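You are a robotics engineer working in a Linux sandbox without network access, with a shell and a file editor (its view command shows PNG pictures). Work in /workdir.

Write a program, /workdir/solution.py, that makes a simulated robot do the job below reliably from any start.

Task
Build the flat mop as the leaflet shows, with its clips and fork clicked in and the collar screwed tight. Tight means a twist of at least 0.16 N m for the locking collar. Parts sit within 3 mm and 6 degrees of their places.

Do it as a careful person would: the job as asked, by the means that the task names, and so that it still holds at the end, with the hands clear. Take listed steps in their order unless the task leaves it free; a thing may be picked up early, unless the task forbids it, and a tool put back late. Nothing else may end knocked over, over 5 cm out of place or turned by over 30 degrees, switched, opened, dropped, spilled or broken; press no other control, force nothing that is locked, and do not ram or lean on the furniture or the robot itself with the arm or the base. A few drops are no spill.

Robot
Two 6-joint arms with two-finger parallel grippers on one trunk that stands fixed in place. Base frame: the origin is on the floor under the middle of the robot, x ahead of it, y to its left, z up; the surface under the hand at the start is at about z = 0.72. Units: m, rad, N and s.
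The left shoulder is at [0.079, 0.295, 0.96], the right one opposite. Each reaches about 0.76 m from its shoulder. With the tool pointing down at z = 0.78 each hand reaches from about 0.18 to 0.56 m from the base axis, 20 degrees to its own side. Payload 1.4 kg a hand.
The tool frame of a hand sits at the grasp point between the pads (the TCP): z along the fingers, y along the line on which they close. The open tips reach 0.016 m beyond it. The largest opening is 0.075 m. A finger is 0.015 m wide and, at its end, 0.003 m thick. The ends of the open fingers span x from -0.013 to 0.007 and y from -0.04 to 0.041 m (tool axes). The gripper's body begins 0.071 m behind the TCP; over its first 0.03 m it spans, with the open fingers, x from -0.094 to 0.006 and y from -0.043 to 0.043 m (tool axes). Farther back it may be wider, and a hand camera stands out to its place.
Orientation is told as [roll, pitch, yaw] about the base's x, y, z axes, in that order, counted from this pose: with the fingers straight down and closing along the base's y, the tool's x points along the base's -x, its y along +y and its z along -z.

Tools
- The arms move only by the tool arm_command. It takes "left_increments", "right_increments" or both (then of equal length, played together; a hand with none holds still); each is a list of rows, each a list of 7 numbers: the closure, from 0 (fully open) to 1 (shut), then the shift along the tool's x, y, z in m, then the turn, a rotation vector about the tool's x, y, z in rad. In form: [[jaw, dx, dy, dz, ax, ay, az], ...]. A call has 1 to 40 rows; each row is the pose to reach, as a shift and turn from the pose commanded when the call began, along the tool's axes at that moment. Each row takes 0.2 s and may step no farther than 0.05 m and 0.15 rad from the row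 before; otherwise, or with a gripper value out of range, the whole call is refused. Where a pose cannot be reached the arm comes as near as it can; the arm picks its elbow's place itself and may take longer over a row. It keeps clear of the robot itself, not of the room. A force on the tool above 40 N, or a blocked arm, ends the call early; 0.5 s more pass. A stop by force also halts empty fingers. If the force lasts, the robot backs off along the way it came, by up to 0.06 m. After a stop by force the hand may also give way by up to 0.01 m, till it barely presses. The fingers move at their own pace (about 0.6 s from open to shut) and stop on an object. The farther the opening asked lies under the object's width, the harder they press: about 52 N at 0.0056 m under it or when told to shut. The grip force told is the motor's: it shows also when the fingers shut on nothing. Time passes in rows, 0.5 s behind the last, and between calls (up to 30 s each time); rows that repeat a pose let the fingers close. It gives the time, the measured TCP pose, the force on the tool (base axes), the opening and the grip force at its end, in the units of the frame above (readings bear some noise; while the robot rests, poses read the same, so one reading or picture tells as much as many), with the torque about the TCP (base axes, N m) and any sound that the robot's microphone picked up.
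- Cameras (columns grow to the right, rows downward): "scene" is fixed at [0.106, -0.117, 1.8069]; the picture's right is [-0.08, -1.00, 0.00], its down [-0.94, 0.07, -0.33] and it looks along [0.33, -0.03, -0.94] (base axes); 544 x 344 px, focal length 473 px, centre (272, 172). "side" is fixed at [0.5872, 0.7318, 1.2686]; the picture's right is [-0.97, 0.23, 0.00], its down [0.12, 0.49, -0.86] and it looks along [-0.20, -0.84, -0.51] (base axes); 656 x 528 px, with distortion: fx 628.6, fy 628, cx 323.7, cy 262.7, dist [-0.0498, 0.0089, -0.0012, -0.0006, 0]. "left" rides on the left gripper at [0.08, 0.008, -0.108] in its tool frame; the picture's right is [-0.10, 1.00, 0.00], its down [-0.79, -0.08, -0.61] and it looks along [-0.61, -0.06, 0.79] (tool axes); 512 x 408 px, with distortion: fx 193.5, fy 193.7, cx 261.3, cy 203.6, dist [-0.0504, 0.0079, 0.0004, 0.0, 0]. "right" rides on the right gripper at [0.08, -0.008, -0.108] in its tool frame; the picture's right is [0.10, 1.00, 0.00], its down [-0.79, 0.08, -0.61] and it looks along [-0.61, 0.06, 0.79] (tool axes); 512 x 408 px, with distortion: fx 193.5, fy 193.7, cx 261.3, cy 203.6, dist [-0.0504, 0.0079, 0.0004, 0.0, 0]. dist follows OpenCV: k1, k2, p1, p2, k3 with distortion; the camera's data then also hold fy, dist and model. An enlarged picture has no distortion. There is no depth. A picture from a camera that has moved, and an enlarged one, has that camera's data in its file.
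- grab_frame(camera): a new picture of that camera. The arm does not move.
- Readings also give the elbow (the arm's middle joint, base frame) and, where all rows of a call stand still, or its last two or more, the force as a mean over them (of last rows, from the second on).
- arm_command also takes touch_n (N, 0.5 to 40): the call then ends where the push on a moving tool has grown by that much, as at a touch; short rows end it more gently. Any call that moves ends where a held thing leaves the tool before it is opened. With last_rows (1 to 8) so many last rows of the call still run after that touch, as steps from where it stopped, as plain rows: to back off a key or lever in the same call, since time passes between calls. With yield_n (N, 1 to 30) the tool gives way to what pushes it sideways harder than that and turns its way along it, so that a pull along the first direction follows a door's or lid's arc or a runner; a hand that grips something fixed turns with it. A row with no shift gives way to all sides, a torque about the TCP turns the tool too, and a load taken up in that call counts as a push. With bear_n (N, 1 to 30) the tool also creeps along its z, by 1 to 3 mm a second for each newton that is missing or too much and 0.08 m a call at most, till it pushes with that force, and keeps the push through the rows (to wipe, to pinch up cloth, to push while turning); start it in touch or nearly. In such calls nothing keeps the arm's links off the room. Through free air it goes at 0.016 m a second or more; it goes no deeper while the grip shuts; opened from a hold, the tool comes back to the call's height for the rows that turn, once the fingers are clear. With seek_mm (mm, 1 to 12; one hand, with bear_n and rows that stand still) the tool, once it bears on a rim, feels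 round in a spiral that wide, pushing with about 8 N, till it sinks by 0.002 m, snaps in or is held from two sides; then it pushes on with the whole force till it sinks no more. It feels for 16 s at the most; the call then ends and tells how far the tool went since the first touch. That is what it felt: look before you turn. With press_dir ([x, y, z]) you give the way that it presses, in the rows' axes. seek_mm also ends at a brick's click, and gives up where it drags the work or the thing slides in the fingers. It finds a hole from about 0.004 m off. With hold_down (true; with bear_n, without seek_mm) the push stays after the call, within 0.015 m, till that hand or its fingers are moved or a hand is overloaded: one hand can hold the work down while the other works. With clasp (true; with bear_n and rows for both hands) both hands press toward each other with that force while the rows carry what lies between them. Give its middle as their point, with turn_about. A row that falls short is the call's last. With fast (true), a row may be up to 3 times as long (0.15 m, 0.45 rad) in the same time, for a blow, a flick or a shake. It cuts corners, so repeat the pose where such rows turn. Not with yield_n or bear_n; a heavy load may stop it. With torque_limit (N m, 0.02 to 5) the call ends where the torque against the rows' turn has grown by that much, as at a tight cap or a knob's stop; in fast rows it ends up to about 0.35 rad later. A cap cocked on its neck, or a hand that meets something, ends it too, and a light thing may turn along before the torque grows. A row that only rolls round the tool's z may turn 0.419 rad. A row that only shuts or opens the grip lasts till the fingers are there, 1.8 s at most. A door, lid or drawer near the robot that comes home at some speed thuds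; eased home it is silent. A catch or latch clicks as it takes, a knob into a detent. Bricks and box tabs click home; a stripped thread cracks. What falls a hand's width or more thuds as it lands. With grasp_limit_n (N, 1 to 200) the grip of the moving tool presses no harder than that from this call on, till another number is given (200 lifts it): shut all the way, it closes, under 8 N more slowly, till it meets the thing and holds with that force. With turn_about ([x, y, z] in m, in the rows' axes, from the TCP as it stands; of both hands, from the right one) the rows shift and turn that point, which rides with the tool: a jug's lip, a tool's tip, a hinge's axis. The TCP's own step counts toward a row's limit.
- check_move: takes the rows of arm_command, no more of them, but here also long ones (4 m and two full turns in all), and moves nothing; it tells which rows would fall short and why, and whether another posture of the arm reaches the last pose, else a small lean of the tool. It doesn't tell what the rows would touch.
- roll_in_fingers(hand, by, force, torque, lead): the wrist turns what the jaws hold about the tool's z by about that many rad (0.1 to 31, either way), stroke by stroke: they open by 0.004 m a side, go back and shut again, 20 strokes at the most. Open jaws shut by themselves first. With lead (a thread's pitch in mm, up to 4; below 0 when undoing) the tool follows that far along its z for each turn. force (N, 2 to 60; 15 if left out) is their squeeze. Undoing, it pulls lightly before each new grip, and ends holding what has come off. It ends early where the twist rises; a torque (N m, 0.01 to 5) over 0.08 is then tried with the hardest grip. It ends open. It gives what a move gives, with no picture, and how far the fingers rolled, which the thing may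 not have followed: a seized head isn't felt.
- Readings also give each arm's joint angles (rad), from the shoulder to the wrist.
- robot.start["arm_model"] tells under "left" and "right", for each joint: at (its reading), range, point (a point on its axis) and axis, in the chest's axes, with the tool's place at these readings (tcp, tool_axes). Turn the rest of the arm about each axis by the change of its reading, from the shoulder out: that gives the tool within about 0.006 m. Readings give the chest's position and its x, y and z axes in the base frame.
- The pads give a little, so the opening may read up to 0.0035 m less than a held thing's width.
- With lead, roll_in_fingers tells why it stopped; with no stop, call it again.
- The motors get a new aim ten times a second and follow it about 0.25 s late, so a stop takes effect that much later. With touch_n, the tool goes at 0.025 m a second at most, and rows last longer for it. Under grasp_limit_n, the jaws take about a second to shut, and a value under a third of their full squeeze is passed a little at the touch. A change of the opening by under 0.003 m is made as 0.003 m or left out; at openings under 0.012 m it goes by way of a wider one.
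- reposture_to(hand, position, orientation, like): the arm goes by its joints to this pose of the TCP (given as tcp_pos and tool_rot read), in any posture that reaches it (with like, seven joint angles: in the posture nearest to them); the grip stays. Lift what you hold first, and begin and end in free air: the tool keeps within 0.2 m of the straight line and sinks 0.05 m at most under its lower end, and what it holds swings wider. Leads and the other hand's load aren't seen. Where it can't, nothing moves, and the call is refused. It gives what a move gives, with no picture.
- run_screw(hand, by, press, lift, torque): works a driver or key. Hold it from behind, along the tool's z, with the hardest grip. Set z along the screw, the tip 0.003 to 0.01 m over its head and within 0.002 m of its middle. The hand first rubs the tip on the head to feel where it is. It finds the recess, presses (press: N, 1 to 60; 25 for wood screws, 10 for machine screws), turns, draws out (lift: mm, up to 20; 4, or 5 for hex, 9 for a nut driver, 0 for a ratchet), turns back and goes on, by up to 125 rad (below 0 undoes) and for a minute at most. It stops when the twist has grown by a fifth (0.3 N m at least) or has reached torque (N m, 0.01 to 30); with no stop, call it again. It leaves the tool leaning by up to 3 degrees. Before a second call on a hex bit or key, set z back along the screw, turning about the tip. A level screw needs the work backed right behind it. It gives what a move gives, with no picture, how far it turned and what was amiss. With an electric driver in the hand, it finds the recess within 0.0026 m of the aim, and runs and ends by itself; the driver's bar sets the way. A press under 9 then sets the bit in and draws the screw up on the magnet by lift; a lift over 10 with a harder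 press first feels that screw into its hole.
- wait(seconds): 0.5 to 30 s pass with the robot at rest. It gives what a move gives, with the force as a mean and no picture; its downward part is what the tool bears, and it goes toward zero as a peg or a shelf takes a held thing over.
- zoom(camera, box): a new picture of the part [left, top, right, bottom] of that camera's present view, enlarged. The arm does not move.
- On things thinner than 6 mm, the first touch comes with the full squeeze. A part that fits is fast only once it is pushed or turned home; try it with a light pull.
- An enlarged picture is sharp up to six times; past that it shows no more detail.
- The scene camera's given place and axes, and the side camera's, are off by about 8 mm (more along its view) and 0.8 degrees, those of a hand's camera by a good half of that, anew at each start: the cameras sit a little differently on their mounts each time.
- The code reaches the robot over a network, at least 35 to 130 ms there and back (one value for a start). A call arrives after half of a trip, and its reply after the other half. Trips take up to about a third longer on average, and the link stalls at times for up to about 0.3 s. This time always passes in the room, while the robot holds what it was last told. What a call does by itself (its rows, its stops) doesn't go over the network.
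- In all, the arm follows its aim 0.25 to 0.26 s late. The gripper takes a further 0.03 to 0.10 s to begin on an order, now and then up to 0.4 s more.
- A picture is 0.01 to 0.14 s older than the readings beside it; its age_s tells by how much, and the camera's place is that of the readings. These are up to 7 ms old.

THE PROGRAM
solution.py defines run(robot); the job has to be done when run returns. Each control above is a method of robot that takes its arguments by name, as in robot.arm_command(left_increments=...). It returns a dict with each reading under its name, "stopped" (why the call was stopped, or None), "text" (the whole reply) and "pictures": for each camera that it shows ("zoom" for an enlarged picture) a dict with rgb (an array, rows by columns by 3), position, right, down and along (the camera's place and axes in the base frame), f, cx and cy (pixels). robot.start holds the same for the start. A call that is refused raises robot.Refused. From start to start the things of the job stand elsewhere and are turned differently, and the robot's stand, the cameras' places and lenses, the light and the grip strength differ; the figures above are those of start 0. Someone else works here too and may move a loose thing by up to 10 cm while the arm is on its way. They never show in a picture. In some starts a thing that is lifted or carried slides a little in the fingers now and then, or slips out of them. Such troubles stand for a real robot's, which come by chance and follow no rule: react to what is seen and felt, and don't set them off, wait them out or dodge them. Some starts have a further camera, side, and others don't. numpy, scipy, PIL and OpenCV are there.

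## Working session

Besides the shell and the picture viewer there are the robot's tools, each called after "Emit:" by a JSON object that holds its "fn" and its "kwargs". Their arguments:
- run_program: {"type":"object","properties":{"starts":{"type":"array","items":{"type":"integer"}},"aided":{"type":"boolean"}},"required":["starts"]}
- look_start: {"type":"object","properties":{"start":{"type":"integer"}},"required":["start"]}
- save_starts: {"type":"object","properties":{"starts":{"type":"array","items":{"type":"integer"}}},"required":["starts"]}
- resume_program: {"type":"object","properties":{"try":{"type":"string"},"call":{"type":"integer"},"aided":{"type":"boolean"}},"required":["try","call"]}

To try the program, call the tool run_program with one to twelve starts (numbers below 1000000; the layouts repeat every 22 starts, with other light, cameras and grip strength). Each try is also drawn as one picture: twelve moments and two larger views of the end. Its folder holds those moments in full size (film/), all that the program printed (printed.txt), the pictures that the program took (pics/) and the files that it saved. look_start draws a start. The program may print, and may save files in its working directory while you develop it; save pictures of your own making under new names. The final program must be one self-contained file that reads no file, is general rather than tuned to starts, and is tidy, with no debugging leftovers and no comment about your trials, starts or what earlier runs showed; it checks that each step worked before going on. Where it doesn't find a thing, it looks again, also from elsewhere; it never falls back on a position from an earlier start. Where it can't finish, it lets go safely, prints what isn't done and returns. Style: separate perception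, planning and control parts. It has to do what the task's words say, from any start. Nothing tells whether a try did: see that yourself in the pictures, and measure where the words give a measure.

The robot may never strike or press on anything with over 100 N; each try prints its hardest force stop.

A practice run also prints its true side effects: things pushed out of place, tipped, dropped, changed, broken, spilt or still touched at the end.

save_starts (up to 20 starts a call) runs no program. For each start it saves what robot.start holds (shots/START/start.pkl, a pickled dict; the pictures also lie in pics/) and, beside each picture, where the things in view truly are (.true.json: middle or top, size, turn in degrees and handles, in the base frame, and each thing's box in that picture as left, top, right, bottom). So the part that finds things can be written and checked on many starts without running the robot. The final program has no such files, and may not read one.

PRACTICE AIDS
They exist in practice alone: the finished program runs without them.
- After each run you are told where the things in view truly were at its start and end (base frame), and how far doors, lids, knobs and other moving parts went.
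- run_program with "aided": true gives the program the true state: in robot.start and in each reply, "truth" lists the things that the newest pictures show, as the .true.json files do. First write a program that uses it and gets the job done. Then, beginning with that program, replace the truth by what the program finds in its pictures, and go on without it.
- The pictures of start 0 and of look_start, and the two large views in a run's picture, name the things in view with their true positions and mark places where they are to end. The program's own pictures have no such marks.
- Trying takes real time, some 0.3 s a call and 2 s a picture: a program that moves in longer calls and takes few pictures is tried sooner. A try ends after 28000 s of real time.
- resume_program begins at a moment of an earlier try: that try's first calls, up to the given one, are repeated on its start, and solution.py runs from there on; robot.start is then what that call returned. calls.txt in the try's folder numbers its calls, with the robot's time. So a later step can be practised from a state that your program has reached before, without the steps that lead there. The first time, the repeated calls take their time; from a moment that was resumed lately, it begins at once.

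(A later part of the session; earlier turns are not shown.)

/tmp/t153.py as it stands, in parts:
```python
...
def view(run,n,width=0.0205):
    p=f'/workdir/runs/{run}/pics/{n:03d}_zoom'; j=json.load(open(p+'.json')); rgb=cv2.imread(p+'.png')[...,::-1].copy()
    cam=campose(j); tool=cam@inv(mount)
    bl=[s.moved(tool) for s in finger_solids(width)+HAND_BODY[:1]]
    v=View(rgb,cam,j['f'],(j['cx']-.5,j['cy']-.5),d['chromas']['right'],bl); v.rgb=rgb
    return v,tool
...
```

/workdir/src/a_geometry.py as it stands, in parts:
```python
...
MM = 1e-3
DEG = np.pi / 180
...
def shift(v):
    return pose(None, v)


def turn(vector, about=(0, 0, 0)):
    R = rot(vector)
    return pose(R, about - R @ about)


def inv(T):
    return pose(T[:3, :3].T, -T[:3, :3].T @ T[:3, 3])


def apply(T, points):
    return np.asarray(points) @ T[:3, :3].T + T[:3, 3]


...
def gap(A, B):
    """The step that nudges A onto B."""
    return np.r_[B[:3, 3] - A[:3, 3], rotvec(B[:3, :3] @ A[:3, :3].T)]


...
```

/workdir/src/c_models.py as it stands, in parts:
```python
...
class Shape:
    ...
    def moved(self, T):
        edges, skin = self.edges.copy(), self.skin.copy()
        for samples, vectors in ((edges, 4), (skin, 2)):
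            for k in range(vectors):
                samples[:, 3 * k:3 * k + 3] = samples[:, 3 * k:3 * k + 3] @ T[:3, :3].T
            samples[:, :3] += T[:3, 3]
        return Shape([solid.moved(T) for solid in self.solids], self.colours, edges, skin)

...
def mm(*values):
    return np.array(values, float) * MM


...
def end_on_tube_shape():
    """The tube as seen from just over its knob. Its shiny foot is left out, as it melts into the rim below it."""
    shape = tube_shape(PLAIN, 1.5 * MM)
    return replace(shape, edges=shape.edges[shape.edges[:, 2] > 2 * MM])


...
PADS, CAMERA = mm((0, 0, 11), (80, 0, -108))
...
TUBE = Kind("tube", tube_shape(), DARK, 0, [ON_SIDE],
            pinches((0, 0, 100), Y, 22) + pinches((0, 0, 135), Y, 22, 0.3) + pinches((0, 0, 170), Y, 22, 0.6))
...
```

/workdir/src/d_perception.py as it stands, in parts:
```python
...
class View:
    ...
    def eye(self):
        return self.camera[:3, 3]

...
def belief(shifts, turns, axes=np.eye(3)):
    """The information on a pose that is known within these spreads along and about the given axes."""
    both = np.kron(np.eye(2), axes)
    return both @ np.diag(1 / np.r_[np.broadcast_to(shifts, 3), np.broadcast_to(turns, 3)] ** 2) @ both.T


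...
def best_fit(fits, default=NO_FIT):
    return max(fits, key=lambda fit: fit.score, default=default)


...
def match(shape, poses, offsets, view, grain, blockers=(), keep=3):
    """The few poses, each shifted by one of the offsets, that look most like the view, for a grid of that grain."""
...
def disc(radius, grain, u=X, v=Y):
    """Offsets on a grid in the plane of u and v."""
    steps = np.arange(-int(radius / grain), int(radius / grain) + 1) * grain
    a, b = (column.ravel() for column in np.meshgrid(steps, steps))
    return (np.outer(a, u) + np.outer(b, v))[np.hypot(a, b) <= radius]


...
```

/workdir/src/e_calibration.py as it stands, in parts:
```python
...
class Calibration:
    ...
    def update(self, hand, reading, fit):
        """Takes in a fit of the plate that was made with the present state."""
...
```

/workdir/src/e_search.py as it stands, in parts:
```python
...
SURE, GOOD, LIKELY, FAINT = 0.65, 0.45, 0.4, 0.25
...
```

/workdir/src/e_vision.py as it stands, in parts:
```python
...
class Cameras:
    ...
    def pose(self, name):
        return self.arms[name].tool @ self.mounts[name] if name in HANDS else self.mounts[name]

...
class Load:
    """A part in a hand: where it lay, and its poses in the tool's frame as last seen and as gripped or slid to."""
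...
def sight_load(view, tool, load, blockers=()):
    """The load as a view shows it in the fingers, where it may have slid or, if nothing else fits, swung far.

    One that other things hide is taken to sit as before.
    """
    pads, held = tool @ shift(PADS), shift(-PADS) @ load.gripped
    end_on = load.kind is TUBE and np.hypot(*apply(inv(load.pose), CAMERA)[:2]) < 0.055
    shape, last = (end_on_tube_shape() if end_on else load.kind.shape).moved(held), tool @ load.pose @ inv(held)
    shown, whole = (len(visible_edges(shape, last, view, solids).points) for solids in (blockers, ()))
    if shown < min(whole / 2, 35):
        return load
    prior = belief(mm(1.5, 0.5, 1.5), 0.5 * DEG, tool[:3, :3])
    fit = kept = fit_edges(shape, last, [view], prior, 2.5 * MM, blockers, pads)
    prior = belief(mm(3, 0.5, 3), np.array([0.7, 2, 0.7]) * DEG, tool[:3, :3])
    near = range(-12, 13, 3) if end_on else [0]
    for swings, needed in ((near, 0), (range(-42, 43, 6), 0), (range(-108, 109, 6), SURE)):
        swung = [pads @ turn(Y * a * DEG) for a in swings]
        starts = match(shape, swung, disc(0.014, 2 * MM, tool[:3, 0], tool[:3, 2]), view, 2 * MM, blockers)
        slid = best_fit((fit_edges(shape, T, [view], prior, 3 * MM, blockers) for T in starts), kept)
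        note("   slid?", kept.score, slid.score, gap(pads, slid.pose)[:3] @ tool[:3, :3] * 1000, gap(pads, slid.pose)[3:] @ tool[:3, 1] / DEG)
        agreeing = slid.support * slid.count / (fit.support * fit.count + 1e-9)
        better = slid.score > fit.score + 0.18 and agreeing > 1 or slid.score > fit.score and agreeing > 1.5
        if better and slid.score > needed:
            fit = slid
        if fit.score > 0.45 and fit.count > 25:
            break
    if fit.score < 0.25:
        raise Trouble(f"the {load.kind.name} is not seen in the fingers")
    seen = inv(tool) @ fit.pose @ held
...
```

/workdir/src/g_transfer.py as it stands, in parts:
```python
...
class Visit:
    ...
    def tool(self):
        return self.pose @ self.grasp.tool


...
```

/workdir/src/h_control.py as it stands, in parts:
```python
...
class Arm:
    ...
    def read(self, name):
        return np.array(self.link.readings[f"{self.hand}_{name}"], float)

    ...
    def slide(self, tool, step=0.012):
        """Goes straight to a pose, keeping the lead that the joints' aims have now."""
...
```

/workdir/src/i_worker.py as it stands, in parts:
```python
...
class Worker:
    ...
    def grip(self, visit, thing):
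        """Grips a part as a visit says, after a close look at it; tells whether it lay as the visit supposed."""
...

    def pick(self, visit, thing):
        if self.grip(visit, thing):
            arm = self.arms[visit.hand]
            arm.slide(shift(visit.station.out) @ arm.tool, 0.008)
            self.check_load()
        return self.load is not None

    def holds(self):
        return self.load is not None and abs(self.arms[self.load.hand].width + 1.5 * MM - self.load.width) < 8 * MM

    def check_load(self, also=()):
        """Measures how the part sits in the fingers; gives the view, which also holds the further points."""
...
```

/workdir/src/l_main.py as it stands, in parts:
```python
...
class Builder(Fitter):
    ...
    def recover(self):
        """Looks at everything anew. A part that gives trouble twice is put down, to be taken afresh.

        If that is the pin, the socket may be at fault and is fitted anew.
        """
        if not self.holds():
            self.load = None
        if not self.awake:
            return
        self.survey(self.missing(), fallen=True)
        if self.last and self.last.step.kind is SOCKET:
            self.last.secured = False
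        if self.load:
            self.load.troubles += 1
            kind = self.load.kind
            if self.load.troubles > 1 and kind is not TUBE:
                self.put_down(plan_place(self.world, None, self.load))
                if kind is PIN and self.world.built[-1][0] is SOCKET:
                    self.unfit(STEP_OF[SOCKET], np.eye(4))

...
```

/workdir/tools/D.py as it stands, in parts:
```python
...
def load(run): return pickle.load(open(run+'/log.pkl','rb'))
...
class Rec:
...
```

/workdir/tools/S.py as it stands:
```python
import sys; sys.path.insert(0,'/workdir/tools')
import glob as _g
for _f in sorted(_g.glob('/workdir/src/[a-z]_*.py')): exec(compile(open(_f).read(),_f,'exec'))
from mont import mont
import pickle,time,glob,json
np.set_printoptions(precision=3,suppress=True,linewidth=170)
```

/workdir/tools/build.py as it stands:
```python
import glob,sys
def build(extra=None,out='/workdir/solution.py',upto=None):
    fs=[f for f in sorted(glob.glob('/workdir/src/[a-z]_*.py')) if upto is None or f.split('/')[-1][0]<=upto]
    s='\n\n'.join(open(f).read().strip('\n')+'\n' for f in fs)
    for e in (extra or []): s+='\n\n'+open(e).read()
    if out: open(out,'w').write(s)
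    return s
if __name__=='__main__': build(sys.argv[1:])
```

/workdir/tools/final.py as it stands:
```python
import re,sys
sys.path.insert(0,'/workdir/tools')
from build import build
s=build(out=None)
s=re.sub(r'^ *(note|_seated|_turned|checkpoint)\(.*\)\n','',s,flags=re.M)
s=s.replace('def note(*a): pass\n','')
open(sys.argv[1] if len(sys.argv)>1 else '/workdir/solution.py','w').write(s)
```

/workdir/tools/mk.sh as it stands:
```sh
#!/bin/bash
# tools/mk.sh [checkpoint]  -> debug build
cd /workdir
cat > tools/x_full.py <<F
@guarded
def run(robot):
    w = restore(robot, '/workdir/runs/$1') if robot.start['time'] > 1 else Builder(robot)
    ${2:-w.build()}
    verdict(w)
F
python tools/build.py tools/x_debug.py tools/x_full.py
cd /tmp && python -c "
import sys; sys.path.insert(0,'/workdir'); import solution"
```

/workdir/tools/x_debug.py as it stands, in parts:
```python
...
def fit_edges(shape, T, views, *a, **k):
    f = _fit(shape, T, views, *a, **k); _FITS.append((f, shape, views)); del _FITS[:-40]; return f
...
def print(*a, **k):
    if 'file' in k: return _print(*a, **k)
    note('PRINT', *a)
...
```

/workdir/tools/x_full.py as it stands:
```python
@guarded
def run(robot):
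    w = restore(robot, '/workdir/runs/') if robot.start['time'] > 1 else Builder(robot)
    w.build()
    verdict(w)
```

```bash
cd /workdir && tools/mk.sh >/dev/null; cat > /tmp/tslide.py <<'E'
from D import *
import sys, time
idx=[x for x in pickle.load(open('/tmp/loadidx.pkl','rb')) if x[1]=='tube']
out=[]
t0=time.time()
for x in idx[int(sys.argv[1])::2]:
    r=Rec(x[0]); view,tool=r.view,r.tool
    pads,held=tool@shift(PADS),shift(-PADS)@r.gripped
    end_on=np.hypot(*apply(inv(r.pose),CAMERA)[:2])<0.055
    shape,last=(end_on_tube_shape() if end_on else TUBE.shape).moved(held),tool@r.pose@inv(held)
    prior=belief(mm(1.5,0.5,1.5),0.5*DEG,tool[:3,:3])
    kept=fit_edges(shape,last,[view],prior,2.5*MM,r.blockers,pads)
    row=dict(f=x[0],end_on=end_on,kept=kept.score,n=kept.count,txt=x[4],g=apply(inv(r.pose),PADS)[2])
    if kept.score<0.8:
        prior=belief(mm(3,0.5,3),np.array([0.7,2,0.7])*DEG,tool[:3,:3])
        fits=[fit_edges(shape,last@shift(-s*MM*held[:3,2]),[view],prior,3*MM,r.blockers) for s in range(2,38,2)]
        b=best_fit(fits); p=inv(tool)@b.pose@held
        row.update(best=b.score,bn=b.count,slid=apply(inv(p),PADS)[2]-row['g'])
    out.append(row)
pickle.dump(out,open(f'/tmp/tslide{sys.argv[1]}.pkl','wb')); print(time.time()-t0)
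E
(tools/py /tmp/tslide.py 0 & tools/py /tmp/tslide.py 1; wait) 2>&1 | tail; python - <<'E'
import pickle,numpy as np
R=sorted(pickle.load(open('/tmp/tslide0.pkl','rb'))+pickle.load(open('/tmp/tslide1.pkl','rb')),key=lambda r:r['f'])
print(len(R), sum(r['end_on'] for r in R), np.percentile([r['kept'] for r in R],[5,10,25,50,75]))
for r in R:
    if 'best' in r and r['best']>r['kept']+0.08: print(r['f'][14:], int(r['end_on']), 'kept %.2f n%d best %.2f n%d slid %.1f g %.0f'%(r['kept'],r['n'],r['best'],r['bn'],r['slid']*1000,r['g']*1000), r['txt'][:26])
E
```

```text
15.401831865310669
16.27697443962097
382 364 [0.76113915 0.80029012 0.82401764 0.85634759 0.88043168]
046_start15/rec/444_load.pkl 1 kept 0.53 n131 best 0.85 n126 slid 12.9 g 101 err [ 0.6 -2.  14.4] true 
046_start15/rec/449_load.pkl 1 kept 0.53 n130 best 0.95 n127 slid 13.2 g 101 err [ 0.6 -2.3 13.1] true 
060_start49/rec/368_load.pkl 1 kept 0.60 n120 best 0.88 n120 slid 3.1 g 99 err [-1.  -2.5  1.8] true 
060_start49/rec/373_load.pkl 1 kept 0.71 n119 best 0.88 n119 slid 1.7 g 101 err [0.7 0.  0.9] true [0.
061_start55/rec/492_load.pkl 1 kept 0.66 n122 best 0.77 n122 slid 2.1 g 98 err [-5.5  0.7  2.9] true 
061_start56/rec/470_load.pkl 1 kept 0.62 n79 best 0.79 n79 slid -0.7 g 98 err [-0.8  0.2  2.2] true 
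062_start67/rec/548_load.pkl 1 kept 0.60 n126 best 0.84 n122 slid -0.4 g 100 err [-6.5  0.1  0.3] true 
063_start83/rec/405_load.pkl 1 kept 0.27 n131 best 0.41 n126 slid 20.6 g 98 err [5.5 1.4 1.6] true [0.
068_start65/rec/491_load.pkl 1 kept 0.73 n131 best 0.89 n130 slid -0.0 g 102 err [3.5 0.1 0.1] true [0.
081_start130/rec/538_load.pkl 1 kept 0.32 n124 best 0.44 n120 slid 6.8 g 100 err [ 5.6 -4.8  0.7] true 
```

```bash
cd /workdir && cat src/h_control.py; sed -n 1,258p src/g_transfer.py
```

```text
# =============================================================================
# Control: the arms
# =============================================================================

ROW_SHIFT, ROW_TURN, MOST_ROWS, MOST_CALLS = 0.04, 0.11, 40, 20


def eased(count):
    """Shares of a way for that many rows, the first and last ones shorter."""
    steps = np.minimum(np.minimum(np.arange(count), np.arange(count)[::-1]) + 1.0, 2)
    return np.cumsum(steps) / steps.sum()


def joint_rows(hand, start, goal, pace=1.0):
    shares = np.linspace(0, 1, 41)
    T = forward(hand, start + np.outer(shares, goal - start))
    turns = Rotation.from_matrix(T[1:, :3, :3] @ T[:-1, :3, :3].transpose(0, 2, 1)).magnitude()
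    effort = np.maximum(np.linalg.norm(np.diff(T[:, :3, 3], axis=0), axis=1) / ROW_SHIFT, turns / ROW_TURN) / pace
    effort = np.r_[0, np.cumsum(effort + 1e-9)]
    shares = np.interp(eased(int(effort[-1]) + 2) * effort[-1], effort, shares)
    return list(forward(hand, start + np.outer(shares, goal - start)))


class Arm:
    """One soft arm. It is told true poses, which its calibration turns into those of its readings.

    Its aim is the pose last commanded, which is only guessed after a call that has stopped or fallen short. Its
    lead is how far the joints' aims had to be ahead of them, against weight and friction, at the last stop in free air.
    """

    def __init__(self, link, hand, calibration):
        self.link, self.hand, self.calibration = link, hand, calibration
        self.closure, self.lead = 1 - self.width / WIDEST, np.zeros(6)
        self.aim, self.guessed = self.reading, False

    def read(self, name):
        return np.array(self.link.readings[f"{self.hand}_{name}"], float)

    @property
    def reading(self):
        return pose(Rotation.from_euler("xyz", self.read("tool_rot")).as_matrix() @ TOOL_DOWN, self.read("tcp_pos"))

    @property
    def tool(self):
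        return self.calibration.tool(self.hand, self.reading)

    @property
    def joints(self):
        return inverse(self.hand, self.tool)[0]

    @property
    def width(self):
        return float(self.read("gripper_width"))

    def posture(self, tool=None):
        """The joint readings, now or when the tool has this pose."""
        return (inverse(self.hand, self.reading) if tool is None else self.calibration.posture(self.hand, tool))[0]

    def play(self, aims, leaning=False):
        """Runs through the aims in as many calls as they need; tells if it got through, as a leaning arm need not."""
        for _ in range(MOST_CALLS):
            steps = inv(self.aim) @ np.array(aims[:MOST_ROWS])
            turns = Rotation.from_matrix(steps[:, :3, :3]).as_rotvec()
            count = np.argmax(np.r_[np.linalg.norm(turns, axis=1), np.inf] > 2)
            rows = np.c_[np.full(len(steps), np.clip(self.closure, 0, 1)), steps[:, :3, 3], turns][:count]
            reply = self.link.call("arm_command", **{f"{self.hand}_increments": rows.tolist()})
            stopped, short = reply["stopped"], re.search(r"out of reach.*?row (\d+)", reply["text"])
            played, aims = aims[:count], aims[count:]
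            self.aim = played[-1]
            if stopped or short:
                self.aim, self.guessed = played[int(short[1]) - 1] if leaning and not stopped else self.reading, True
                if leaning:
                    return False
                if stopped:
                    raise Trouble(f"the {self.hand} arm {stopped}")
                aims = aims and joint_rows(self.hand, self.posture(), inverse(self.hand, aims[0])[0]) + aims[1:]
            if not aims:
                return True
        raise Trouble(f"the {self.hand} arm does not get there")

    def follow(self, postures, pace=1.0, leaning=False):
        postures = [inverse(self.hand, self.aim)[0], *postures]
        aims = [T for a, b in zip(postures, postures[1:]) for T in joint_rows(self.hand, a, b, pace)]
        return self.play(aims + aims[-1:] * 2, leaning)

    def travel(self, route):
        """Follows a route through free air, where the aim is known to lie by the reading."""
        if self.guessed:
            self.aim, self.guessed = self.reading, False
        postures = [self.posture(T) for T in forward(self.hand, route[1:])]
        self.follow(np.clip(postures, JOINT_LOW + 0.02, JOINT_HIGH - 0.02))

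    def slide(self, tool, step=0.012):
        """Goes straight to a pose, keeping the lead that the joints' aims have now."""
        start, q = self.tool, self.posture()
        lead, way = inverse(self.hand, self.aim)[0] - q, gap(start, tool)
        count = int(max(np.linalg.norm(way[:3]) / step, np.linalg.norm(way[3:]) / (0.6 * ROW_TURN),
                        np.abs(self.posture(tool) - q).max() / (8 * step))) + 1
        aims = [forward(self.hand, self.posture(nudge(start, way * (k + 1) / count)) + lead) for k in range(count)]
        self.play(aims + aims[-1:] * 2)

    def exert(self, force, point, tool=None):
        """Leans on what the hand touches, here or at a pose, with about this force at a point; tells if it could."""
        q = self.posture(tool)
        return self.follow([q + self.lead + give(self.hand, q, point, force)], 0.3, leaning=True)

    def relax(self):
        self.follow([self.posture() + self.lead], 0.4)

    def open_to(self, width):
        self.closure = 1 - min(width, WIDEST) / WIDEST
        self.play([self.aim])

    @contextmanager
    def way_back(self, width=None):
        """If the work within fails, the hand opens to the width, if one is given, and goes back to where it is now."""
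        start = self.tool
        try:
            yield
        except Trouble:
            self.relax()
            if width:
                self.open_to(width)
            self.slide(start, 0.006)
            raise


class Approach:
    """Stops of an arm near one pose, each with a run-up in which every joint moves as it will along the way.

    So play and friction act alike at each stop, and what the aim must lead by is learnt from the earlier ones.
    """

    def __init__(self, arm, tool, way):
        back = arm.posture(shift(-0.012 * unit(way)) @ tool) - arm.posture(tool)
        self.arm, self.way, self.leads = arm, unit(way), []
        self.run_up = np.where(back < -0.002, -1, 1) * np.clip(np.abs(back), 0.018, 0.07)

    def settle(self, tool, tolerance=np.inf, point=PADS):
        """Comes to the pose, again and again till a point of the tool is that near its line."""
        arm, goal, misses = self.arm, self.arm.posture(tool), []
        for attempt in range(6):
            aim = goal + (np.mean(self.leads[-4:], axis=0) if self.leads else 0)
            arm.follow([aim + self.run_up, aim + self.run_up, aim], 0.5)
            self.leads.append(aim - arm.posture())
            miss = apply(arm.tool, point) - apply(tool, point)
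            note("   settle", miss * 1000)
            if np.hypot(np.linalg.norm(np.cross(miss, self.way)), miss @ self.way / 4) < tolerance * (1 + attempt / 4):
                break
            misses.append(np.linalg.norm(miss))
            if attempt > 1 and min(misses[-2:]) > 6 * MM:
                raise Trouble(f"something holds up the {arm.hand} hand")
        arm.lead = np.mean(self.leads[-2:], axis=0)
        note("   lead", arm.lead * 1000, "run", np.sign(self.run_up), "q", goal, (arm.aim - arm.reading)[:3, 3] * 1000)


class Link:
    """The connection to the robot, with its newest readings and whether the last catch heard took or gave way."""

    def __init__(self, robot):
        self.robot, self.readings, self.latched = robot, robot.start, False

    def call(self, name, **arguments):
        try:
            reply = getattr(self.robot, name)(**arguments)
        except self.robot.Refused as refusal:
            raise Trouble(f"{name} was refused: {refusal}") from refusal
        for sound in re.findall("snap|click|pop", " ".join(re.findall("heard: (.*)", reply["text"]))):
            self.latched = sound != "pop"
        if "left_tcp_pos" in reply:
            self.readings = reply
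        return reply
# =============================================================================
# Planning: how a part gets to its seat
# =============================================================================

HOVER, STAND_OFF = mm(4, 60)
REGRASP_COST = 2.5
BLIND_SIGHTS = {CLIP: (70 * DEG, 78 * DEG), PIN: (58 * DEG, 72 * DEG)}
END_ON_SIGHT = 55 * DEG, 80 * DEG
HAND_OUTLINE = hand_cloud(0.03)[ConvexHull(hand_cloud(0.03)).vertices]


@dataclass(eq=False)
class Station:
    """A pose in which a part lies or may be put, the shift that frees it from there, and what a visit costs extra."""
    pose: np.ndarray
    out: np.ndarray
    seat: np.ndarray = None
    final: bool = False
    cost: float = 0.0


@dataclass
class Visit:
    """A hand at a station, with the part's pose there and the grasp on it."""
    hand: str
    station: Station
    pose: np.ndarray
    grasp: Grasp

    @property
    def tool(self):
        return self.pose @ self.grasp.tool


def seat_stations(world, step):
    return [Station(world.plate @ seat, -(step.depth + HOVER) * (world.plate @ seat)[:3, :3] @ step.way, seat, True)
            for seat in world.free_seats(step)]


def free_spots(world, radius, most, without=None):
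    """Bare places on the table with that much room around them, spread out, the roomiest first."""
    room = cv2.distanceTransform(world.bare.astype(np.uint8), cv2.DIST_L2, 3)[::5, ::5].ravel() * CELL
    places = GRID[::5, ::5].reshape(-1, 2)
    keep = (room > radius) & (np.abs(places[:, 0] - 0.45) < 0.19) & (np.abs(places[:, 1]) < 0.5)
    places = np.c_[places[keep], np.full(keep.sum(), TABLE_Z + 0.01)]
    apart = np.min([solid.distance(places) for solid in world.obstacles(without)], axis=0)
    spots = []
    for k in np.argsort(-np.minimum(apart, 0.07) + 0.1 * np.abs(places[:, 0] - 0.42) + 0.03 * np.abs(places[:, 1])):
        if apart[k] > radius + 0.012 and all(np.linalg.norm(places[k] - spot) > 0.07 for spot in spots):
            spots.append(places[k])
    return spots[:most]


def relay_stations(world, kind, without=None, fallen=False):
    """Where a part can be put down to be taken anew; one that has fallen may have to be laid on its side."""
    spots = free_spots(world, 0.012 + min(kind.radius / 2, 0.025), 14, without)
    places = list(itertools.product(spots, kind.rests[:2 if kind is FORK else 1]))
    if fallen:
        places += itertools.product(spots[:5], kind.rests[2:])
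    poses = [shift((*spot[:2], 0)) @ turn(Z * yaw) @ rest for spot, rest in places
             for yaw in np.arange(0, max(kind.period if rest[2, 2] > 0.99 else 6.28, 0.1), 30 * DEG)]
    if kind is TUBE:
        solids = world.obstacles(without) + FURNITURE[:1]
        poses = [T for T in poses if all(solid.distance(apply(T, kind.cloud)).min() > 0.02 for solid in solids)]
    if kind is COLLAR:
        poses.append(world.stand.pose @ shift(STAND_HEIGHT * Z))
    return [Station(T, 0.02 * Z, cost=5.0 * (kind is TUBE)) for T in poses]


class Transfer:
    """Finds the cheapest chain of grasps over stations to a seat. Collisions are checked only where it matters."""

    def __init__(self, kind, stations, spaces, grasps):
        self.stations, self.spaces, self.grasps = stations, spaces, grasps
        self.parts = np.array([station.pose for station in stations])[:, None] @ kind.twins
        self.holds = np.array([grasp.tool for grasp in grasps])
        self.final = np.array([station.final for station in stations])
        self.outs = np.array([station.out for station in stations])
        self.cost = np.full((len(spaces), *self.parts.shape[:2], len(grasps)), np.inf)
        self.checked = np.zeros(self.cost.shape, bool)
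        heights = (np.einsum("vi,gij->vgj", part[:, 2], self.holds) for part in self.parts)
        index = np.nonzero([(z[..., 2] < 0.2) & ((z[..., :3] @ HAND_OUTLINE.T).min(-1) + z[..., 3] > TABLE_Z)
                            for z in heights])
        tools = self.parts[index[:2]] @ self.holds[index[2]]
        tilt, sight = np.arccos(np.clip(-tools[:, 2, 2], -1, 1)), np.arccos(-tools[:, 2, :3] @ unit(PADS - CAMERA))
        awkward = (tilt**2 + 0.6 * ramp(sight, 50 * DEG, 90 * DEG)) * (1 + self.final[index[0]])
        if kind in BLIND_SIGHTS:
            awkward += 4 * self.final[index[0]] * ramp(sight, *BLIND_SIGHTS[kind])
        if kind in (SOCKET, TUBE):
            awkward += 4 * (self.parts[index[0], 0, 2, 2] < 0.7) * ramp(sight, *END_ON_SIGHT)
        awkward += np.array([grasp.cost for grasp in grasps])[index[2]] / 2
        awkward += np.array([station.cost for station in stations])[index[0]]
        for cost, space in zip(self.cost, spaces):
            cost[index] = awkward + space.strain(self.ways(tools, self.outs[index[0]])).max(axis=1) * 0.6

    @staticmethod
    def ways(tools, outs):
        """For tool poses at stations (n, 4, 4): these, and the ends of the ways with the part and without it."""
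        poses = np.repeat(tools[:, None], 3, axis=1)
        poses[:, 1, :3, 3] += outs
        poses[:, 2, :3, 3] -= STAND_OFF * tools[:, :3, 2]
        return poses

    def check(self, h, s, g, rank):
        """Adds the collisions to the costs of a hand's most promising visits at a station, among grasps like g."""
        width, space = self.grasps[g].width, self.spaces[h]
        unlike = np.array([grasp.width != width for grasp in self.grasps])
        rank = np.where(self.checked[h, s] | unlike, np.inf, self.cost[h, s] + rank)
        rank[:, g] -= 0.3
        order = np.argsort(rank, axis=None)[:8]
        v, g = np.unravel_index(order[np.isfinite(rank.ravel()[order])], rank.shape)
        there, shut, opened = self.ways(self.parts[s, v] @ self.holds[g], self.outs[s]).swapaxes(0, 1)
        clear = np.minimum(space.clearance_at(np.linspace(there, shut, 3), width),
                           space.clearance_at(np.linspace(there, opened, 3), width + FINGER_GAP)).min(axis=0)
        self.cost[h, s, v, g] += np.where(clear > 0.5 * MM, ramp(clear, 5 * MM, 0), np.inf)
        self.checked[h, s, v, g] = True

    def cheapest_chain(self, starts, held):
        """The visits (hand, station, grasp, what each grasp costs at its other end) by the present costs; or None."""
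        visits = self.cost.min(axis=2)
        value = np.where(self.final, 0, np.inf)
        for _ in range(4):
            carried = (visits + value[:, None]).min(axis=1)
            value = np.where(self.final, 0, REGRASP_COST + (visits + carried[:, None]).min(axis=(0, 2)))
        carried = (visits + value[:, None]).min(axis=1)
        chain, s, grip = [], value[:starts].argmin(), held
        if not np.isfinite(carried[held] if held else value[s]):
            return None
        while not chain or not self.final[s]:
            if grip is None:
                grip = np.unravel_index((visits[:, s] + carried).argmin(), carried.shape)
                chain.append((grip[0], s, grip[1], carried[grip[0]]))
            (h, g), grip = grip, None
            taken = visits[h, s] if chain else np.where(np.arange(len(self.grasps)) == g, 0, np.inf)
            s = (visits[h, :, g] + value).argmin()
            chain.append((h, s, g, taken))
        return chain

    def twin(self, h, s, g):
        """The index of the part's best turn for a hand, a station and a grasp."""
        return self.cost[h, s, :, g].argmin()

    def solve(self, starts=1, held=None):
        """The visits from taking the part at one of the first stations, or from holding it as (hand, grasp)."""
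        for _ in range(400):
            chain = self.cheapest_chain(starts, held)
            if chain is None:
                break
            unchecked = [(h, s, g, rank) for h, s, g, rank in chain if not self.checked[h, s, self.twin(h, s, g), g]]
            if not unchecked:
                return [Visit(self.spaces[h].hand, self.stations[s], self.parts[s, self.twin(h, s, g)], self.grasps[g])
                        for h, s, g, _ in chain]
            for entry in unchecked:
                self.check(*entry)
        raise Trouble("no way to the seat was found")


def spaces_for(world, without=None):
    return [Space(hand, world.calibration, world.obstacles(without), parked(other_hand(hand))) for hand in HANDS]


def goals(world, step, kind, T, without=None):
    """The stations for a part that has the pose T. Without a step, any place where it stands as usual will do."""
    relays = relay_stations(world, kind, without, fallen=T[2, 2] < (-0.3 if kind is FORK else 0.7))
    if step:
        return seat_stations(world, step) + relays
    return [replace(station, final=abs(station.pose[2, 2] - kind.rests[0][2, 2]) < 0.1) for station in relays]


def plan_pick(world, step, thing):
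    """The visit that takes a loose part on its way to a step's seat, or aside.

    A part that was measured a little too low has the room round it that it would have on its support.
    Where there is no other way, the fingers come crooked to a part with flat sides, which turns as they close.
    """
    sunk = TABLE_Z + floor_at([world.stand], thing.middle) - thing.hull.low[2]
    rise = shift(sunk * (0 < sunk < 5 * MM) * Z)
    kind, T = thing.kind, rise @ thing.pose
    starts = [Station(T, thing.out)]
    if kind in (FORK, PIN) and thing.hull.low[2] < TABLE_Z + 4 * MM:
        pivot = apply(T @ kind.grasps[0].tool, PADS)
        starts += [Station(turn(Z * a * DEG, pivot) @ T, thing.out, cost=2 + abs(a) / 10)
                   for a in (-33, -22, -11, 11, 22, 33)]
    stations = starts + goals(world, step, kind, T, thing if step else None)
    visit = Transfer(kind, stations, spaces_for(world, thing), kind.grasps).solve(len(starts))[0]
    return replace(visit, pose=inv(rise) @ visit.pose)


def plan_place(world, step, load):
    """The visit that puts a held part into a step's seat, or down on the way there, or aside.

    If there is no such way, the part is set down leaning, as little as will do.
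    """
    for goal, lean in [(step, 0)] + [(None, a * DEG) for a in (0, 8, -8, 16, -16, 30, -30, 50, -50)]:
        grasps = [Grasp(inv(turn(Y * lean, PADS) @ load.pose), load.width)] + load.kind.grasps
        with suppress(Trouble):
            transfer = Transfer(load.kind, goals(world, goal, load.kind, load.lay), spaces_for(world), grasps)
            visit = transfer.solve(held=(HANDS.index(load.hand), 0))[0]
            T = visit.tool @ load.pose
            rise = np.subtract(*(apply(A, load.kind.hull.corners)[:, 2].min() for A in (visit.pose, T)))
            return Visit(load.hand, visit.station, shift(rise * Z) @ T, load.grasp)
    raise Trouble(f"there is no place for the {load.kind.name}")


def plan_clearing(world, step, thing):
    """The loose neighbour that keeps the hands from a part."""
    others = [other for other in world.loose if other is not thing and other.kind is not TUBE]
    for other in sorted(others, key=lambda other: np.linalg.norm(other.middle - thing.middle))[:3]:
        cleared = copy(world)
        cleared.loose = [kept for kept in world.loose if kept is not other]
        with suppress(Trouble):
            plan_pick(cleared, step, thing)
            return other
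    raise Trouble(f"no hand can take the {thing.kind.name}")


def plan_press(world, step, seat):
    """The visit in which fingertips push a part into its seat with the least give in the arm."""
    part, choices = world.plate @ seat, []
    way = part[:3, :3] @ step.way
    for space in spaces_for(world):
        for T in part @ step.kind.twins:
            tools = T @ np.array([press.tool for press in step.presses])
            strains = space.strain(tools) + space.strain(shift(-0.03 * way) @ tools)
            for press, tool, strain in zip(step.presses, tools, strains):
                if strain < np.inf:
                    lead = give(space.hand, inverse(space.hand, tool)[0], apply(tool, FINGER_REACH * Z), -20 * Z)
                    choices.append((10 * np.abs(lead).max() + 0.3 * strain, space, Visit(space.hand, None, T, press)))
    for _, space, visit in sorted(choices, key=lambda choice: choice[0]):
        poses = np.array([shift(-back * way) @ visit.tool for back in mm(7, 30)])
        if space.clearance_at(poses, visit.grasp.width).min() > 4 * MM:
            return visit
    raise Trouble(f"no hand can push on the {step.kind.name}")


def plan_orbit(world, collar):
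    """The hand and its poses, in the collar's frame, for the longest clockwise stroke round the tube."""
    yaws, best = np.arange(360, 0, -6) * DEG, (0, None, None)
    for space in spaces_for(world):
        for tilt in np.r_[-80:-40:5, 45:81:5] * DEG:
            R = spins(Z, yaws) @ rot(-Y * tilt) @ TOOL_DOWN
            local = transforms(R, COLLAR_GRIP * Z - R @ PADS)
            strain = space.strain(collar @ local)
            free = strain < 0.8
            if free.sum() > best[0]:
                poses = collar @ local[free]
                clear = np.minimum(space.clearance_at(poses, COLLAR_WIDTH + FINGER_GAP),
                                   space.clearance_at(poses @ shift(-0.04 * Z), COLLAR_WIDTH + FINGER_GAP))
                free[free] = clear > 6 * MM
                smooth = np.abs(np.diff(inverse(space.hand, collar @ local)[0], axis=0, append=0)).max(axis=1) < 0.3
                smooth[-1] = True
                for start in np.flatnonzero(free):
                    count = np.argmin(np.r_[np.roll(free & np.roll(smooth, 1), -start)[:25], False])
                    if count > best[0]:
                        best = count, space.hand, np.roll(local, -start, axis=0)[:count]
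    if best[0] < 4:
        raise Trouble("no hand can turn the collar")
    return best[1:]
```

```bash
cd /workdir && cat runs/084_start153/printed.txt; python - <<'E'
import re
p='src/e_vision.py'; s=open(p).read()
s=s.replace('''    near = range(-12, 13, 3) if end_on else [0]
    for swings, needed in ((near, 0), (range(-42, 43, 6), 0), (range(-108, 109, 6), SURE)):
        swung = [pads @ turn(Y * a * DEG) for a in swings]
        starts = match(shape, swung, disc(0.014, 2 * MM, tool[:3, 0], tool[:3, 2]), view, 2 * MM, blockers)
        slid = best_fit((fit_edges(shape, T, [view], prior, 3 * MM, blockers) for T in starts), kept)
''','''    near = range(-12, 13, 3) if end_on else [0]
    sunk = [last @ shift(-k * MM * held[:3, 2]) for k in range(2, 40, 2) if end_on and kept.score < 0.75]
    for swings, needed in ((near, 0), (range(-42, 43, 6), 0), (range(-108, 109, 6), SURE)):
        swung = [pads @ turn(Y * a * DEG) for a in swings]
        starts = match(shape, swung, disc(0.014, 2 * MM, tool[:3, 0], tool[:3, 2]), view, 2 * MM, blockers)
        slid = best_fit((fit_edges(shape, T, [view], prior, 3 * MM, blockers) for T in starts + sunk), kept)
''')
s=s.replace('''    One that other things hide is taken to sit as before.
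    """
    pads, held''','''    One that other things hide is taken to sit as before. Seen from its top, a tube that has sunk in the fingers
    differs by little more than its knob, so it is tried at each depth.
    """
    pads, held''')
open(p,'w').write(s)
p='src/i_worker.py'; s=open(p).read()
s=s.replace('''    def pick(self, visit, thing):
        if self.grip(visit, thing):
            arm = self.arms[visit.hand]
            arm.slide(shift(visit.station.out) @ arm.tool, 0.008)
            self.check_load()
        return self.load is not None
''','''    def pick(self, visit, thing):
        """Grips a part and lifts it clear; a tube that sinks in the fingers is lifted that much farther."""
        if self.grip(visit, thing):
            arm, gripped = self.arms[visit.hand], self.load.pose
            arm.slide(shift(visit.station.out) @ arm.tool, 0.008)
            self.check_load()
            sunk = (arm.tool @ (gripped - self.load.pose))[2, 3]
            if thing.kind is TUBE and sunk > 5 * MM:
                arm.slide(shift(sunk * Z) @ arm.tool, 0.008)
        return self.load is not None
''')
open(p,'w').write(s)
p='src/l_main.py'; s=open(p).read()
s=s.replace('''            if self.load.troubles > 1 and kind is not TUBE:''','''            if self.load.troubles > (3 if kind is TUBE else 1):''')
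s=s.replace('''A part that gives trouble twice is put down, to be taken afresh.''','''A part that keeps giving trouble is put down, to be taken afresh.''')
open(p,'w').write(s)
E
tools/mk.sh; tools/py /tmp/t153.py
```

```text
The clip has clicked in.
The clip has clicked in.
The clip has clicked in.
The clip has clicked in.
Trouble: the fork is not where it was.
The fork has clicked in.
The socket is on.
The pin is on.
Trouble: something holds up the right hand.
Trouble: something holds up the right hand.
Trouble: the plate is not where it was.
Trouble: the plate is not where it was.
Trouble: the plate is not where it was.
Trouble: the plate is not where it was.
Trouble: the plate is not where it was.
Trouble: the plate is not where it was.
Trouble: the plate is not where it was.
Trouble: the plate is not where it was.
Not done: fit the tube, fit the collar, tighten the collar, set the pin square
load in tool [-37.8     0.414 101.872] grasp pt [-0.484 -0.043 98.42 ]
         slid? 0.87 0.87 [ 0.18 -0.    0.59] 0.59
085_start153 514 moved [ 0.002 -0.002  0.001] [0.001 0.001 0.   ] grasp pt [-0.484 -0.042 98.42 ] foot z 0.7899150730841062
         slid? 0.91 0.78 [4.86 0.36 2.6 ] 2.86
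085_start153 519 moved [-0.715 -0.935 -0.2  ] [ 0.498 -0.508  0.182] grasp pt [-0.348 -0.018 98.514] foot z 0.8418908951347647
         slid? 0.91 0.76 [5.46 0.37 2.82] 3.58
085_start153 524 moved [-0.441 -0.866 -0.114] [ 0.479 -0.298  0.176] grasp pt [-0.423 -0.054 98.486] foot z 0.8332400119666548
         slid? 0.92 0.76 [5.48 0.41 2.82] 3.6
085_start153 527 moved [-0.345 -0.87  -0.087] [ 0.479 -0.274  0.175] grasp pt [-0.364 -0.049 98.474] foot z 0.8213226669010956
         slid? 0.53 0.65 [-5.39 -0.26 12.53] -0.47
084_start153 491 moved [1.153 0.735 0.067] [-0.119  0.157 -0.111] grasp pt [ 0.339 -0.518 98.05 ] foot z 0.7911842797567037
         slid? 0.5 0.91 [-7.77  0.08 17.11] -0.62
084_start153 494 moved [-9.307 -1.245 15.917] [ 0.735 -1.06   0.191] grasp pt [ -0.895  -0.258 116.717] foot z 0.8312934297460027
         slid? 0.31 0.87 [-0.11  0.   -0.17] -6.39
084_start153 517 moved [-21.01   -0.801   9.844] [ 0.537 -7.448  0.123] grasp pt [ -1.077  -0.261 116.625] foot z 0.8320100866587564
         slid? 0.19 0.83 [-0.02 -0.03 -0.1 ] -7.2
084_start153 539 moved [-33.199  -1.103   1.575] [  0.646 -14.652   0.225] grasp pt [ -1.156  -0.234 116.561] foot z 0.8288087140279186
```

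```bash
cd /workdir && cat > /tmp/t153d.py <<'E'
exec(open('/tmp/t153.py').read().split('ims=[]')[0])
S.note=lambda *a:None
cases=[]
for n in (491,494):
    v,tool=view('084_start153',n); cases.append((f'153/{n}',v,tool,load0.gripped,load0.pose,()))
for f in ('046_start15/rec/444_load.pkl','046_start15/rec/449_load.pkl'):
    r=Rec('/workdir/runs/'+f); cases.append((f,r.view,r.tool,r.gripped,r.pose,r.blockers))
for name,v,tool,gripped,lp,bl in cases:
  pads,held=tool@shift(PADS),shift(-PADS)@gripped
  shape=end_on_tube_shape().moved(held); last=tool@lp@inv(held)
  kept=fit_edges(shape,last,[v],belief(mm(1.5,0.5,1.5),0.5*DEG,tool[:3,:3]),2.5*MM,bl,pads)
  prior = belief(mm(3, 0.5, 3), np.array([0.7, 2, 0.7]) * DEG, tool[:3, :3])
  print(name, gap(pads,last)[:3]*1000, gap(pads,kept.pose)[:3]*1000, gap(pads,kept.pose)[3:]/DEG)
  for lab,B,reach in (('pads',pads,3),('last',last,3),('kept',kept.pose,3),('pads5',pads,5),('kept5',kept.pose,5),('kept8',kept.pose,8)):
    print('  %-6s'%lab,' '.join('%2d'%(100*fit_edges(shape,B@shift(-s*MM*held[:3,2]),[v],prior,reach*MM,bl).score) for s in range(2,40,2)))
E
tools/py /tmp/t153d.py
```

```text
load in tool [-37.8     0.414 101.872] grasp pt [-0.484 -0.043 98.42 ]
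153/491 [-0.041 -0.085 -0.488] [-0.322 -0.98  -0.084] [-0.659  0.236  0.047]
  pads   45 45 51 52 53 56 65 55 84 84 50 61 56 53 54 46 40 42 38
  last   52 54 47 45 48 49 46 54 60 59 50 52 46 43 46 42 43 42 29
  kept   47 49 48 54 53 55 55 60 81 80 49 61 54 49 50 41 42 40 37
  pads5  57 60 57 63 63 60 66 63 83 84 59 57 56 52 55 40 42 41 35
  kept5  50 55 58 63 61 61 64 62 81 81 60 61 57 52 55 42 40 40 37
  kept8  58 62 61 62 60 67 65 63 82 83 83 50 57 47 41 37 37 39 36
153/494 [ 0.02  -0.085 -0.489] [ 0.07  -1.096  0.056] [-0.669  0.143  0.008]
  pads   52 60 60 61 59 62 61 64 90 90 90 57 60 50 52 48 43 42 31
  last   50 45 46 54 45 64 65 66 90 90 90 60 59 53 52 49 43 37 30
  kept   50 53 46 59 61 62 62 66 85 91 67 51 47 54 54 46 40 35 29
  pads5  61 60 55 60 62 59 60 61 90 90 90 48 48 48 39 38 37 37 36
  kept5  61 62 59 58 62 56 61 65 78 78 78 48 52 47 40 43 40 40 37
  kept8  58 57 59 59 62 64 60 66 78 78 79 79 49 52 39 39 39 39 38
046_start15/rec/444_load.pkl [0. 0. 0.] [0.411 0.697 0.733] [ 0.066  0.181 -0.009]
  pads   54 51 57 58 59 84 84 83 83 56 51 53 53 52 48 39 36 41 32
  last   54 51 57 58 59 84 84 83 83 56 51 53 53 52 48 39 36 41 32
  kept   51 57 56 58 58 85 84 84 82 50 51 53 53 52 48 36 38 42 32
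  pads5  53 56 59 58 58 84 84 83 83 75 49 55 53 52 47 33 36 38 32
  kept5  50 56 58 58 58 85 84 84 83 70 51 50 53 52 48 35 35 31 32
  kept8  51 57 56 57 60 87 87 87 87 87 87 48 40 42 41 41 40 37 39
046_start15/rec/449_load.pkl [ 0.495 -0.811  0.03 ] [ 0.289 -0.591  0.365] [ 0.232 -0.002  0.004]
  pads   51 54 55 57 60 95 95 95 60 58 56 56 56 52 42 43 44 33 35
  last   52 54 59 60 62 95 95 95 60 59 56 56 56 52 43 43 37 36 37
  kept   52 54 54 61 61 95 95 95 61 59 57 55 56 52 41 43 43 34 36
  pads5  51 54 59 59 60 95 95 95 95 58 59 57 56 48 42 44 43 34 35
  kept5  52 54 60 59 61 95 95 95 60 57 59 56 56 47 43 44 28 35 34
  kept8  51 53 57 60 94 94 95 95 96 96 59 58 35 41 39 35 36 29 34
```

```bash
cd /workdir && sed -i 's/sunk = \[last @ shift(-k/sunk = [kept.pose @ shift(-k/' src/e_vision.py && tools/mk.sh && tools/py /tmp/t153.py && cat > /tmp/treg.py <<'E'
from D import *
import S, sys
S.note=lambda *a:None
idx=[x for x in pickle.load(open('/tmp/loadidx.pkl','rb')) if x[1]=='tube']
for x in idx[int(sys.argv[1])::2]:
    r=Rec(x[0]); L=Load('right',TUBE,r.width,np.eye(4),r.pose,r.gripped)
    try: new=sight_load(r.view,r.tool,L,r.blockers).pose
    except Trouble as e: new=None
    old=r.result if isinstance(r.result,np.ndarray) else getattr(r.result,'pose',None)
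    if new is None or old is None:
        if (new is None)!=(old is None): print(x[0][14:],'none', new is None, old is None)
        continue
    d=apply(inv(new),PADS)-apply(inv(old),PADS)
    if np.linalg.norm(d)>1.5*MM or np.linalg.norm(gap(old,new)[3:])>2*DEG: print(x[0][14:],d*1000,gap(old,new)[3:]/DEG,x[4][:28])
E
(tools/py /tmp/treg.py 0 & tools/py /tmp/treg.py 1; wait) 2>&1 | sort | tail -40
```

```text
load in tool [-37.8     0.414 101.872] grasp pt [-0.484 -0.043 98.42 ]
         slid? 0.87 0.87 [ 0.18 -0.    0.59] 0.59
085_start153 514 moved [ 0.002 -0.002  0.001] [0.001 0.001 0.   ] grasp pt [-0.484 -0.042 98.42 ] foot z 0.7899150730841062
         slid? 0.91 0.78 [4.86 0.36 2.6 ] 2.86
085_start153 519 moved [-0.715 -0.935 -0.2  ] [ 0.498 -0.508  0.182] grasp pt [-0.348 -0.018 98.514] foot z 0.8418908951347647
         slid? 0.91 0.76 [5.46 0.37 2.82] 3.58
085_start153 524 moved [-0.441 -0.866 -0.114] [ 0.479 -0.298  0.176] grasp pt [-0.423 -0.054 98.486] foot z 0.8332400119666548
         slid? 0.92 0.76 [5.48 0.41 2.82] 3.6
085_start153 527 moved [-0.345 -0.87  -0.087] [ 0.479 -0.274  0.175] grasp pt [-0.364 -0.049 98.474] foot z 0.8213226669010956
         slid? 0.53 0.82 [-7.58  0.01 17.06] -0.46
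084_start153 491 moved [-8.87  -1.675 15.97 ] [ 0.96  -0.899  0.195] grasp pt [ -0.799  -0.251 116.595] foot z 0.7725483528640098
         slid? 0.91 0.91 [-0.05 -0.21  0.15] -0.06
084_start153 494 moved [-8.956 -1.755 16.097] [ 0.909 -0.937  0.159] grasp pt [ -0.751  -0.049 116.746] foot z 0.8312729419523476
         slid? 0.3 0.87 [-0.23 -0.02 -0.09] -6.53
084_start153 517 moved [-20.941  -0.878   9.886] [ 0.59  -7.425  0.062] grasp pt [ -1.044  -0.228 116.626] foot z 0.8320003469581255
         slid? 0.19 0.82 [-0.11 -0.06 -0.18] -7.28
084_start153 539 moved [-33.35   -1.236   1.448] [  0.715 -14.706   0.176] grasp pt [ -1.244  -0.172 116.552] foot z 0.8288655885335108
046_start15/rec/444_load.pkl [ 0.185  0.122 12.941] [0.186 0.091 0.049] err [ 0.6 -2.  14.4] true [0
060_start49/rec/368_load.pkl [1.272 0.071 1.697] [-0.065  0.8    0.056] err [-1.  -2.5  1.8] true [0
062_start67/rec/548_load.pkl [-2.304 -0.384 -0.742] [-0.307 -1.767 -0.137] err [-6.5  0.1  0.3] true [0
068_start21/rec/380_load.pkl [-1.883 -0.024 -0.311] [-0.078 -1.437 -0.017] err [ 2.8  0.6 -0.1] true [0
068_start21/rec/386_load.pkl [-2.202 -0.028 -0.412] [-0.091 -1.704 -0.029] err [ 4.  -1.   0.2] true [0
```

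```bash
cd /workdir && python tools/final.py && python tools/lint.py solution.py; awk 'length>120' solution.py | wc -l; cp solution.py final_086.py; rm -rf src_bak_086; cp -r src src_bak_086; diff final_084.py final_086.py
```

```text
unused top run
2904 lines; over 120: 0 over 125: 0 max 120
0
1322c1322,1323
<     One that other things hide is taken to sit as before.
---
>     One that other things hide is taken to sit as before. Seen from its top, a tube that has sunk in the fingers
>     differs by little more than its knob, so it is tried at each depth.
1333a1335
>     sunk = [kept.pose @ shift(-k * MM * held[:3, 2]) for k in range(2, 40, 2) if end_on and kept.score < 0.75]
1337c1339
<         slid = best_fit((fit_edges(shape, T, [view], prior, 3 * MM, blockers) for T in starts), kept)
---
>         slid = best_fit((fit_edges(shape, T, [view], prior, 3 * MM, blockers) for T in starts + sunk), kept)
2229a2232
>         """Grips a part and lifts it clear; a tube that sinks in the fingers is lifted that much farther."""
2231c2234
<             arm = self.arms[visit.hand]
---
>             arm, gripped = self.arms[visit.hand], self.load.pose
2233a2237,2239
>             sunk = (arm.tool @ (gripped - self.load.pose))[2, 3]
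>             if thing.kind is TUBE and sunk > 5 * MM:
>                 arm.slide(shift(sunk * Z) @ arm.tool, 0.008)
2846c2852
<         """Looks at everything anew. A part that gives trouble twice is put down, to be taken afresh.
---
>         """Looks at everything anew. A part that keeps giving trouble is put down, to be taken afresh.
2860c2866
<             if self.load.troubles > 1 and kind is not TUBE:
---
>             if self.load.troubles > (3 if kind is TUBE else 1):
```

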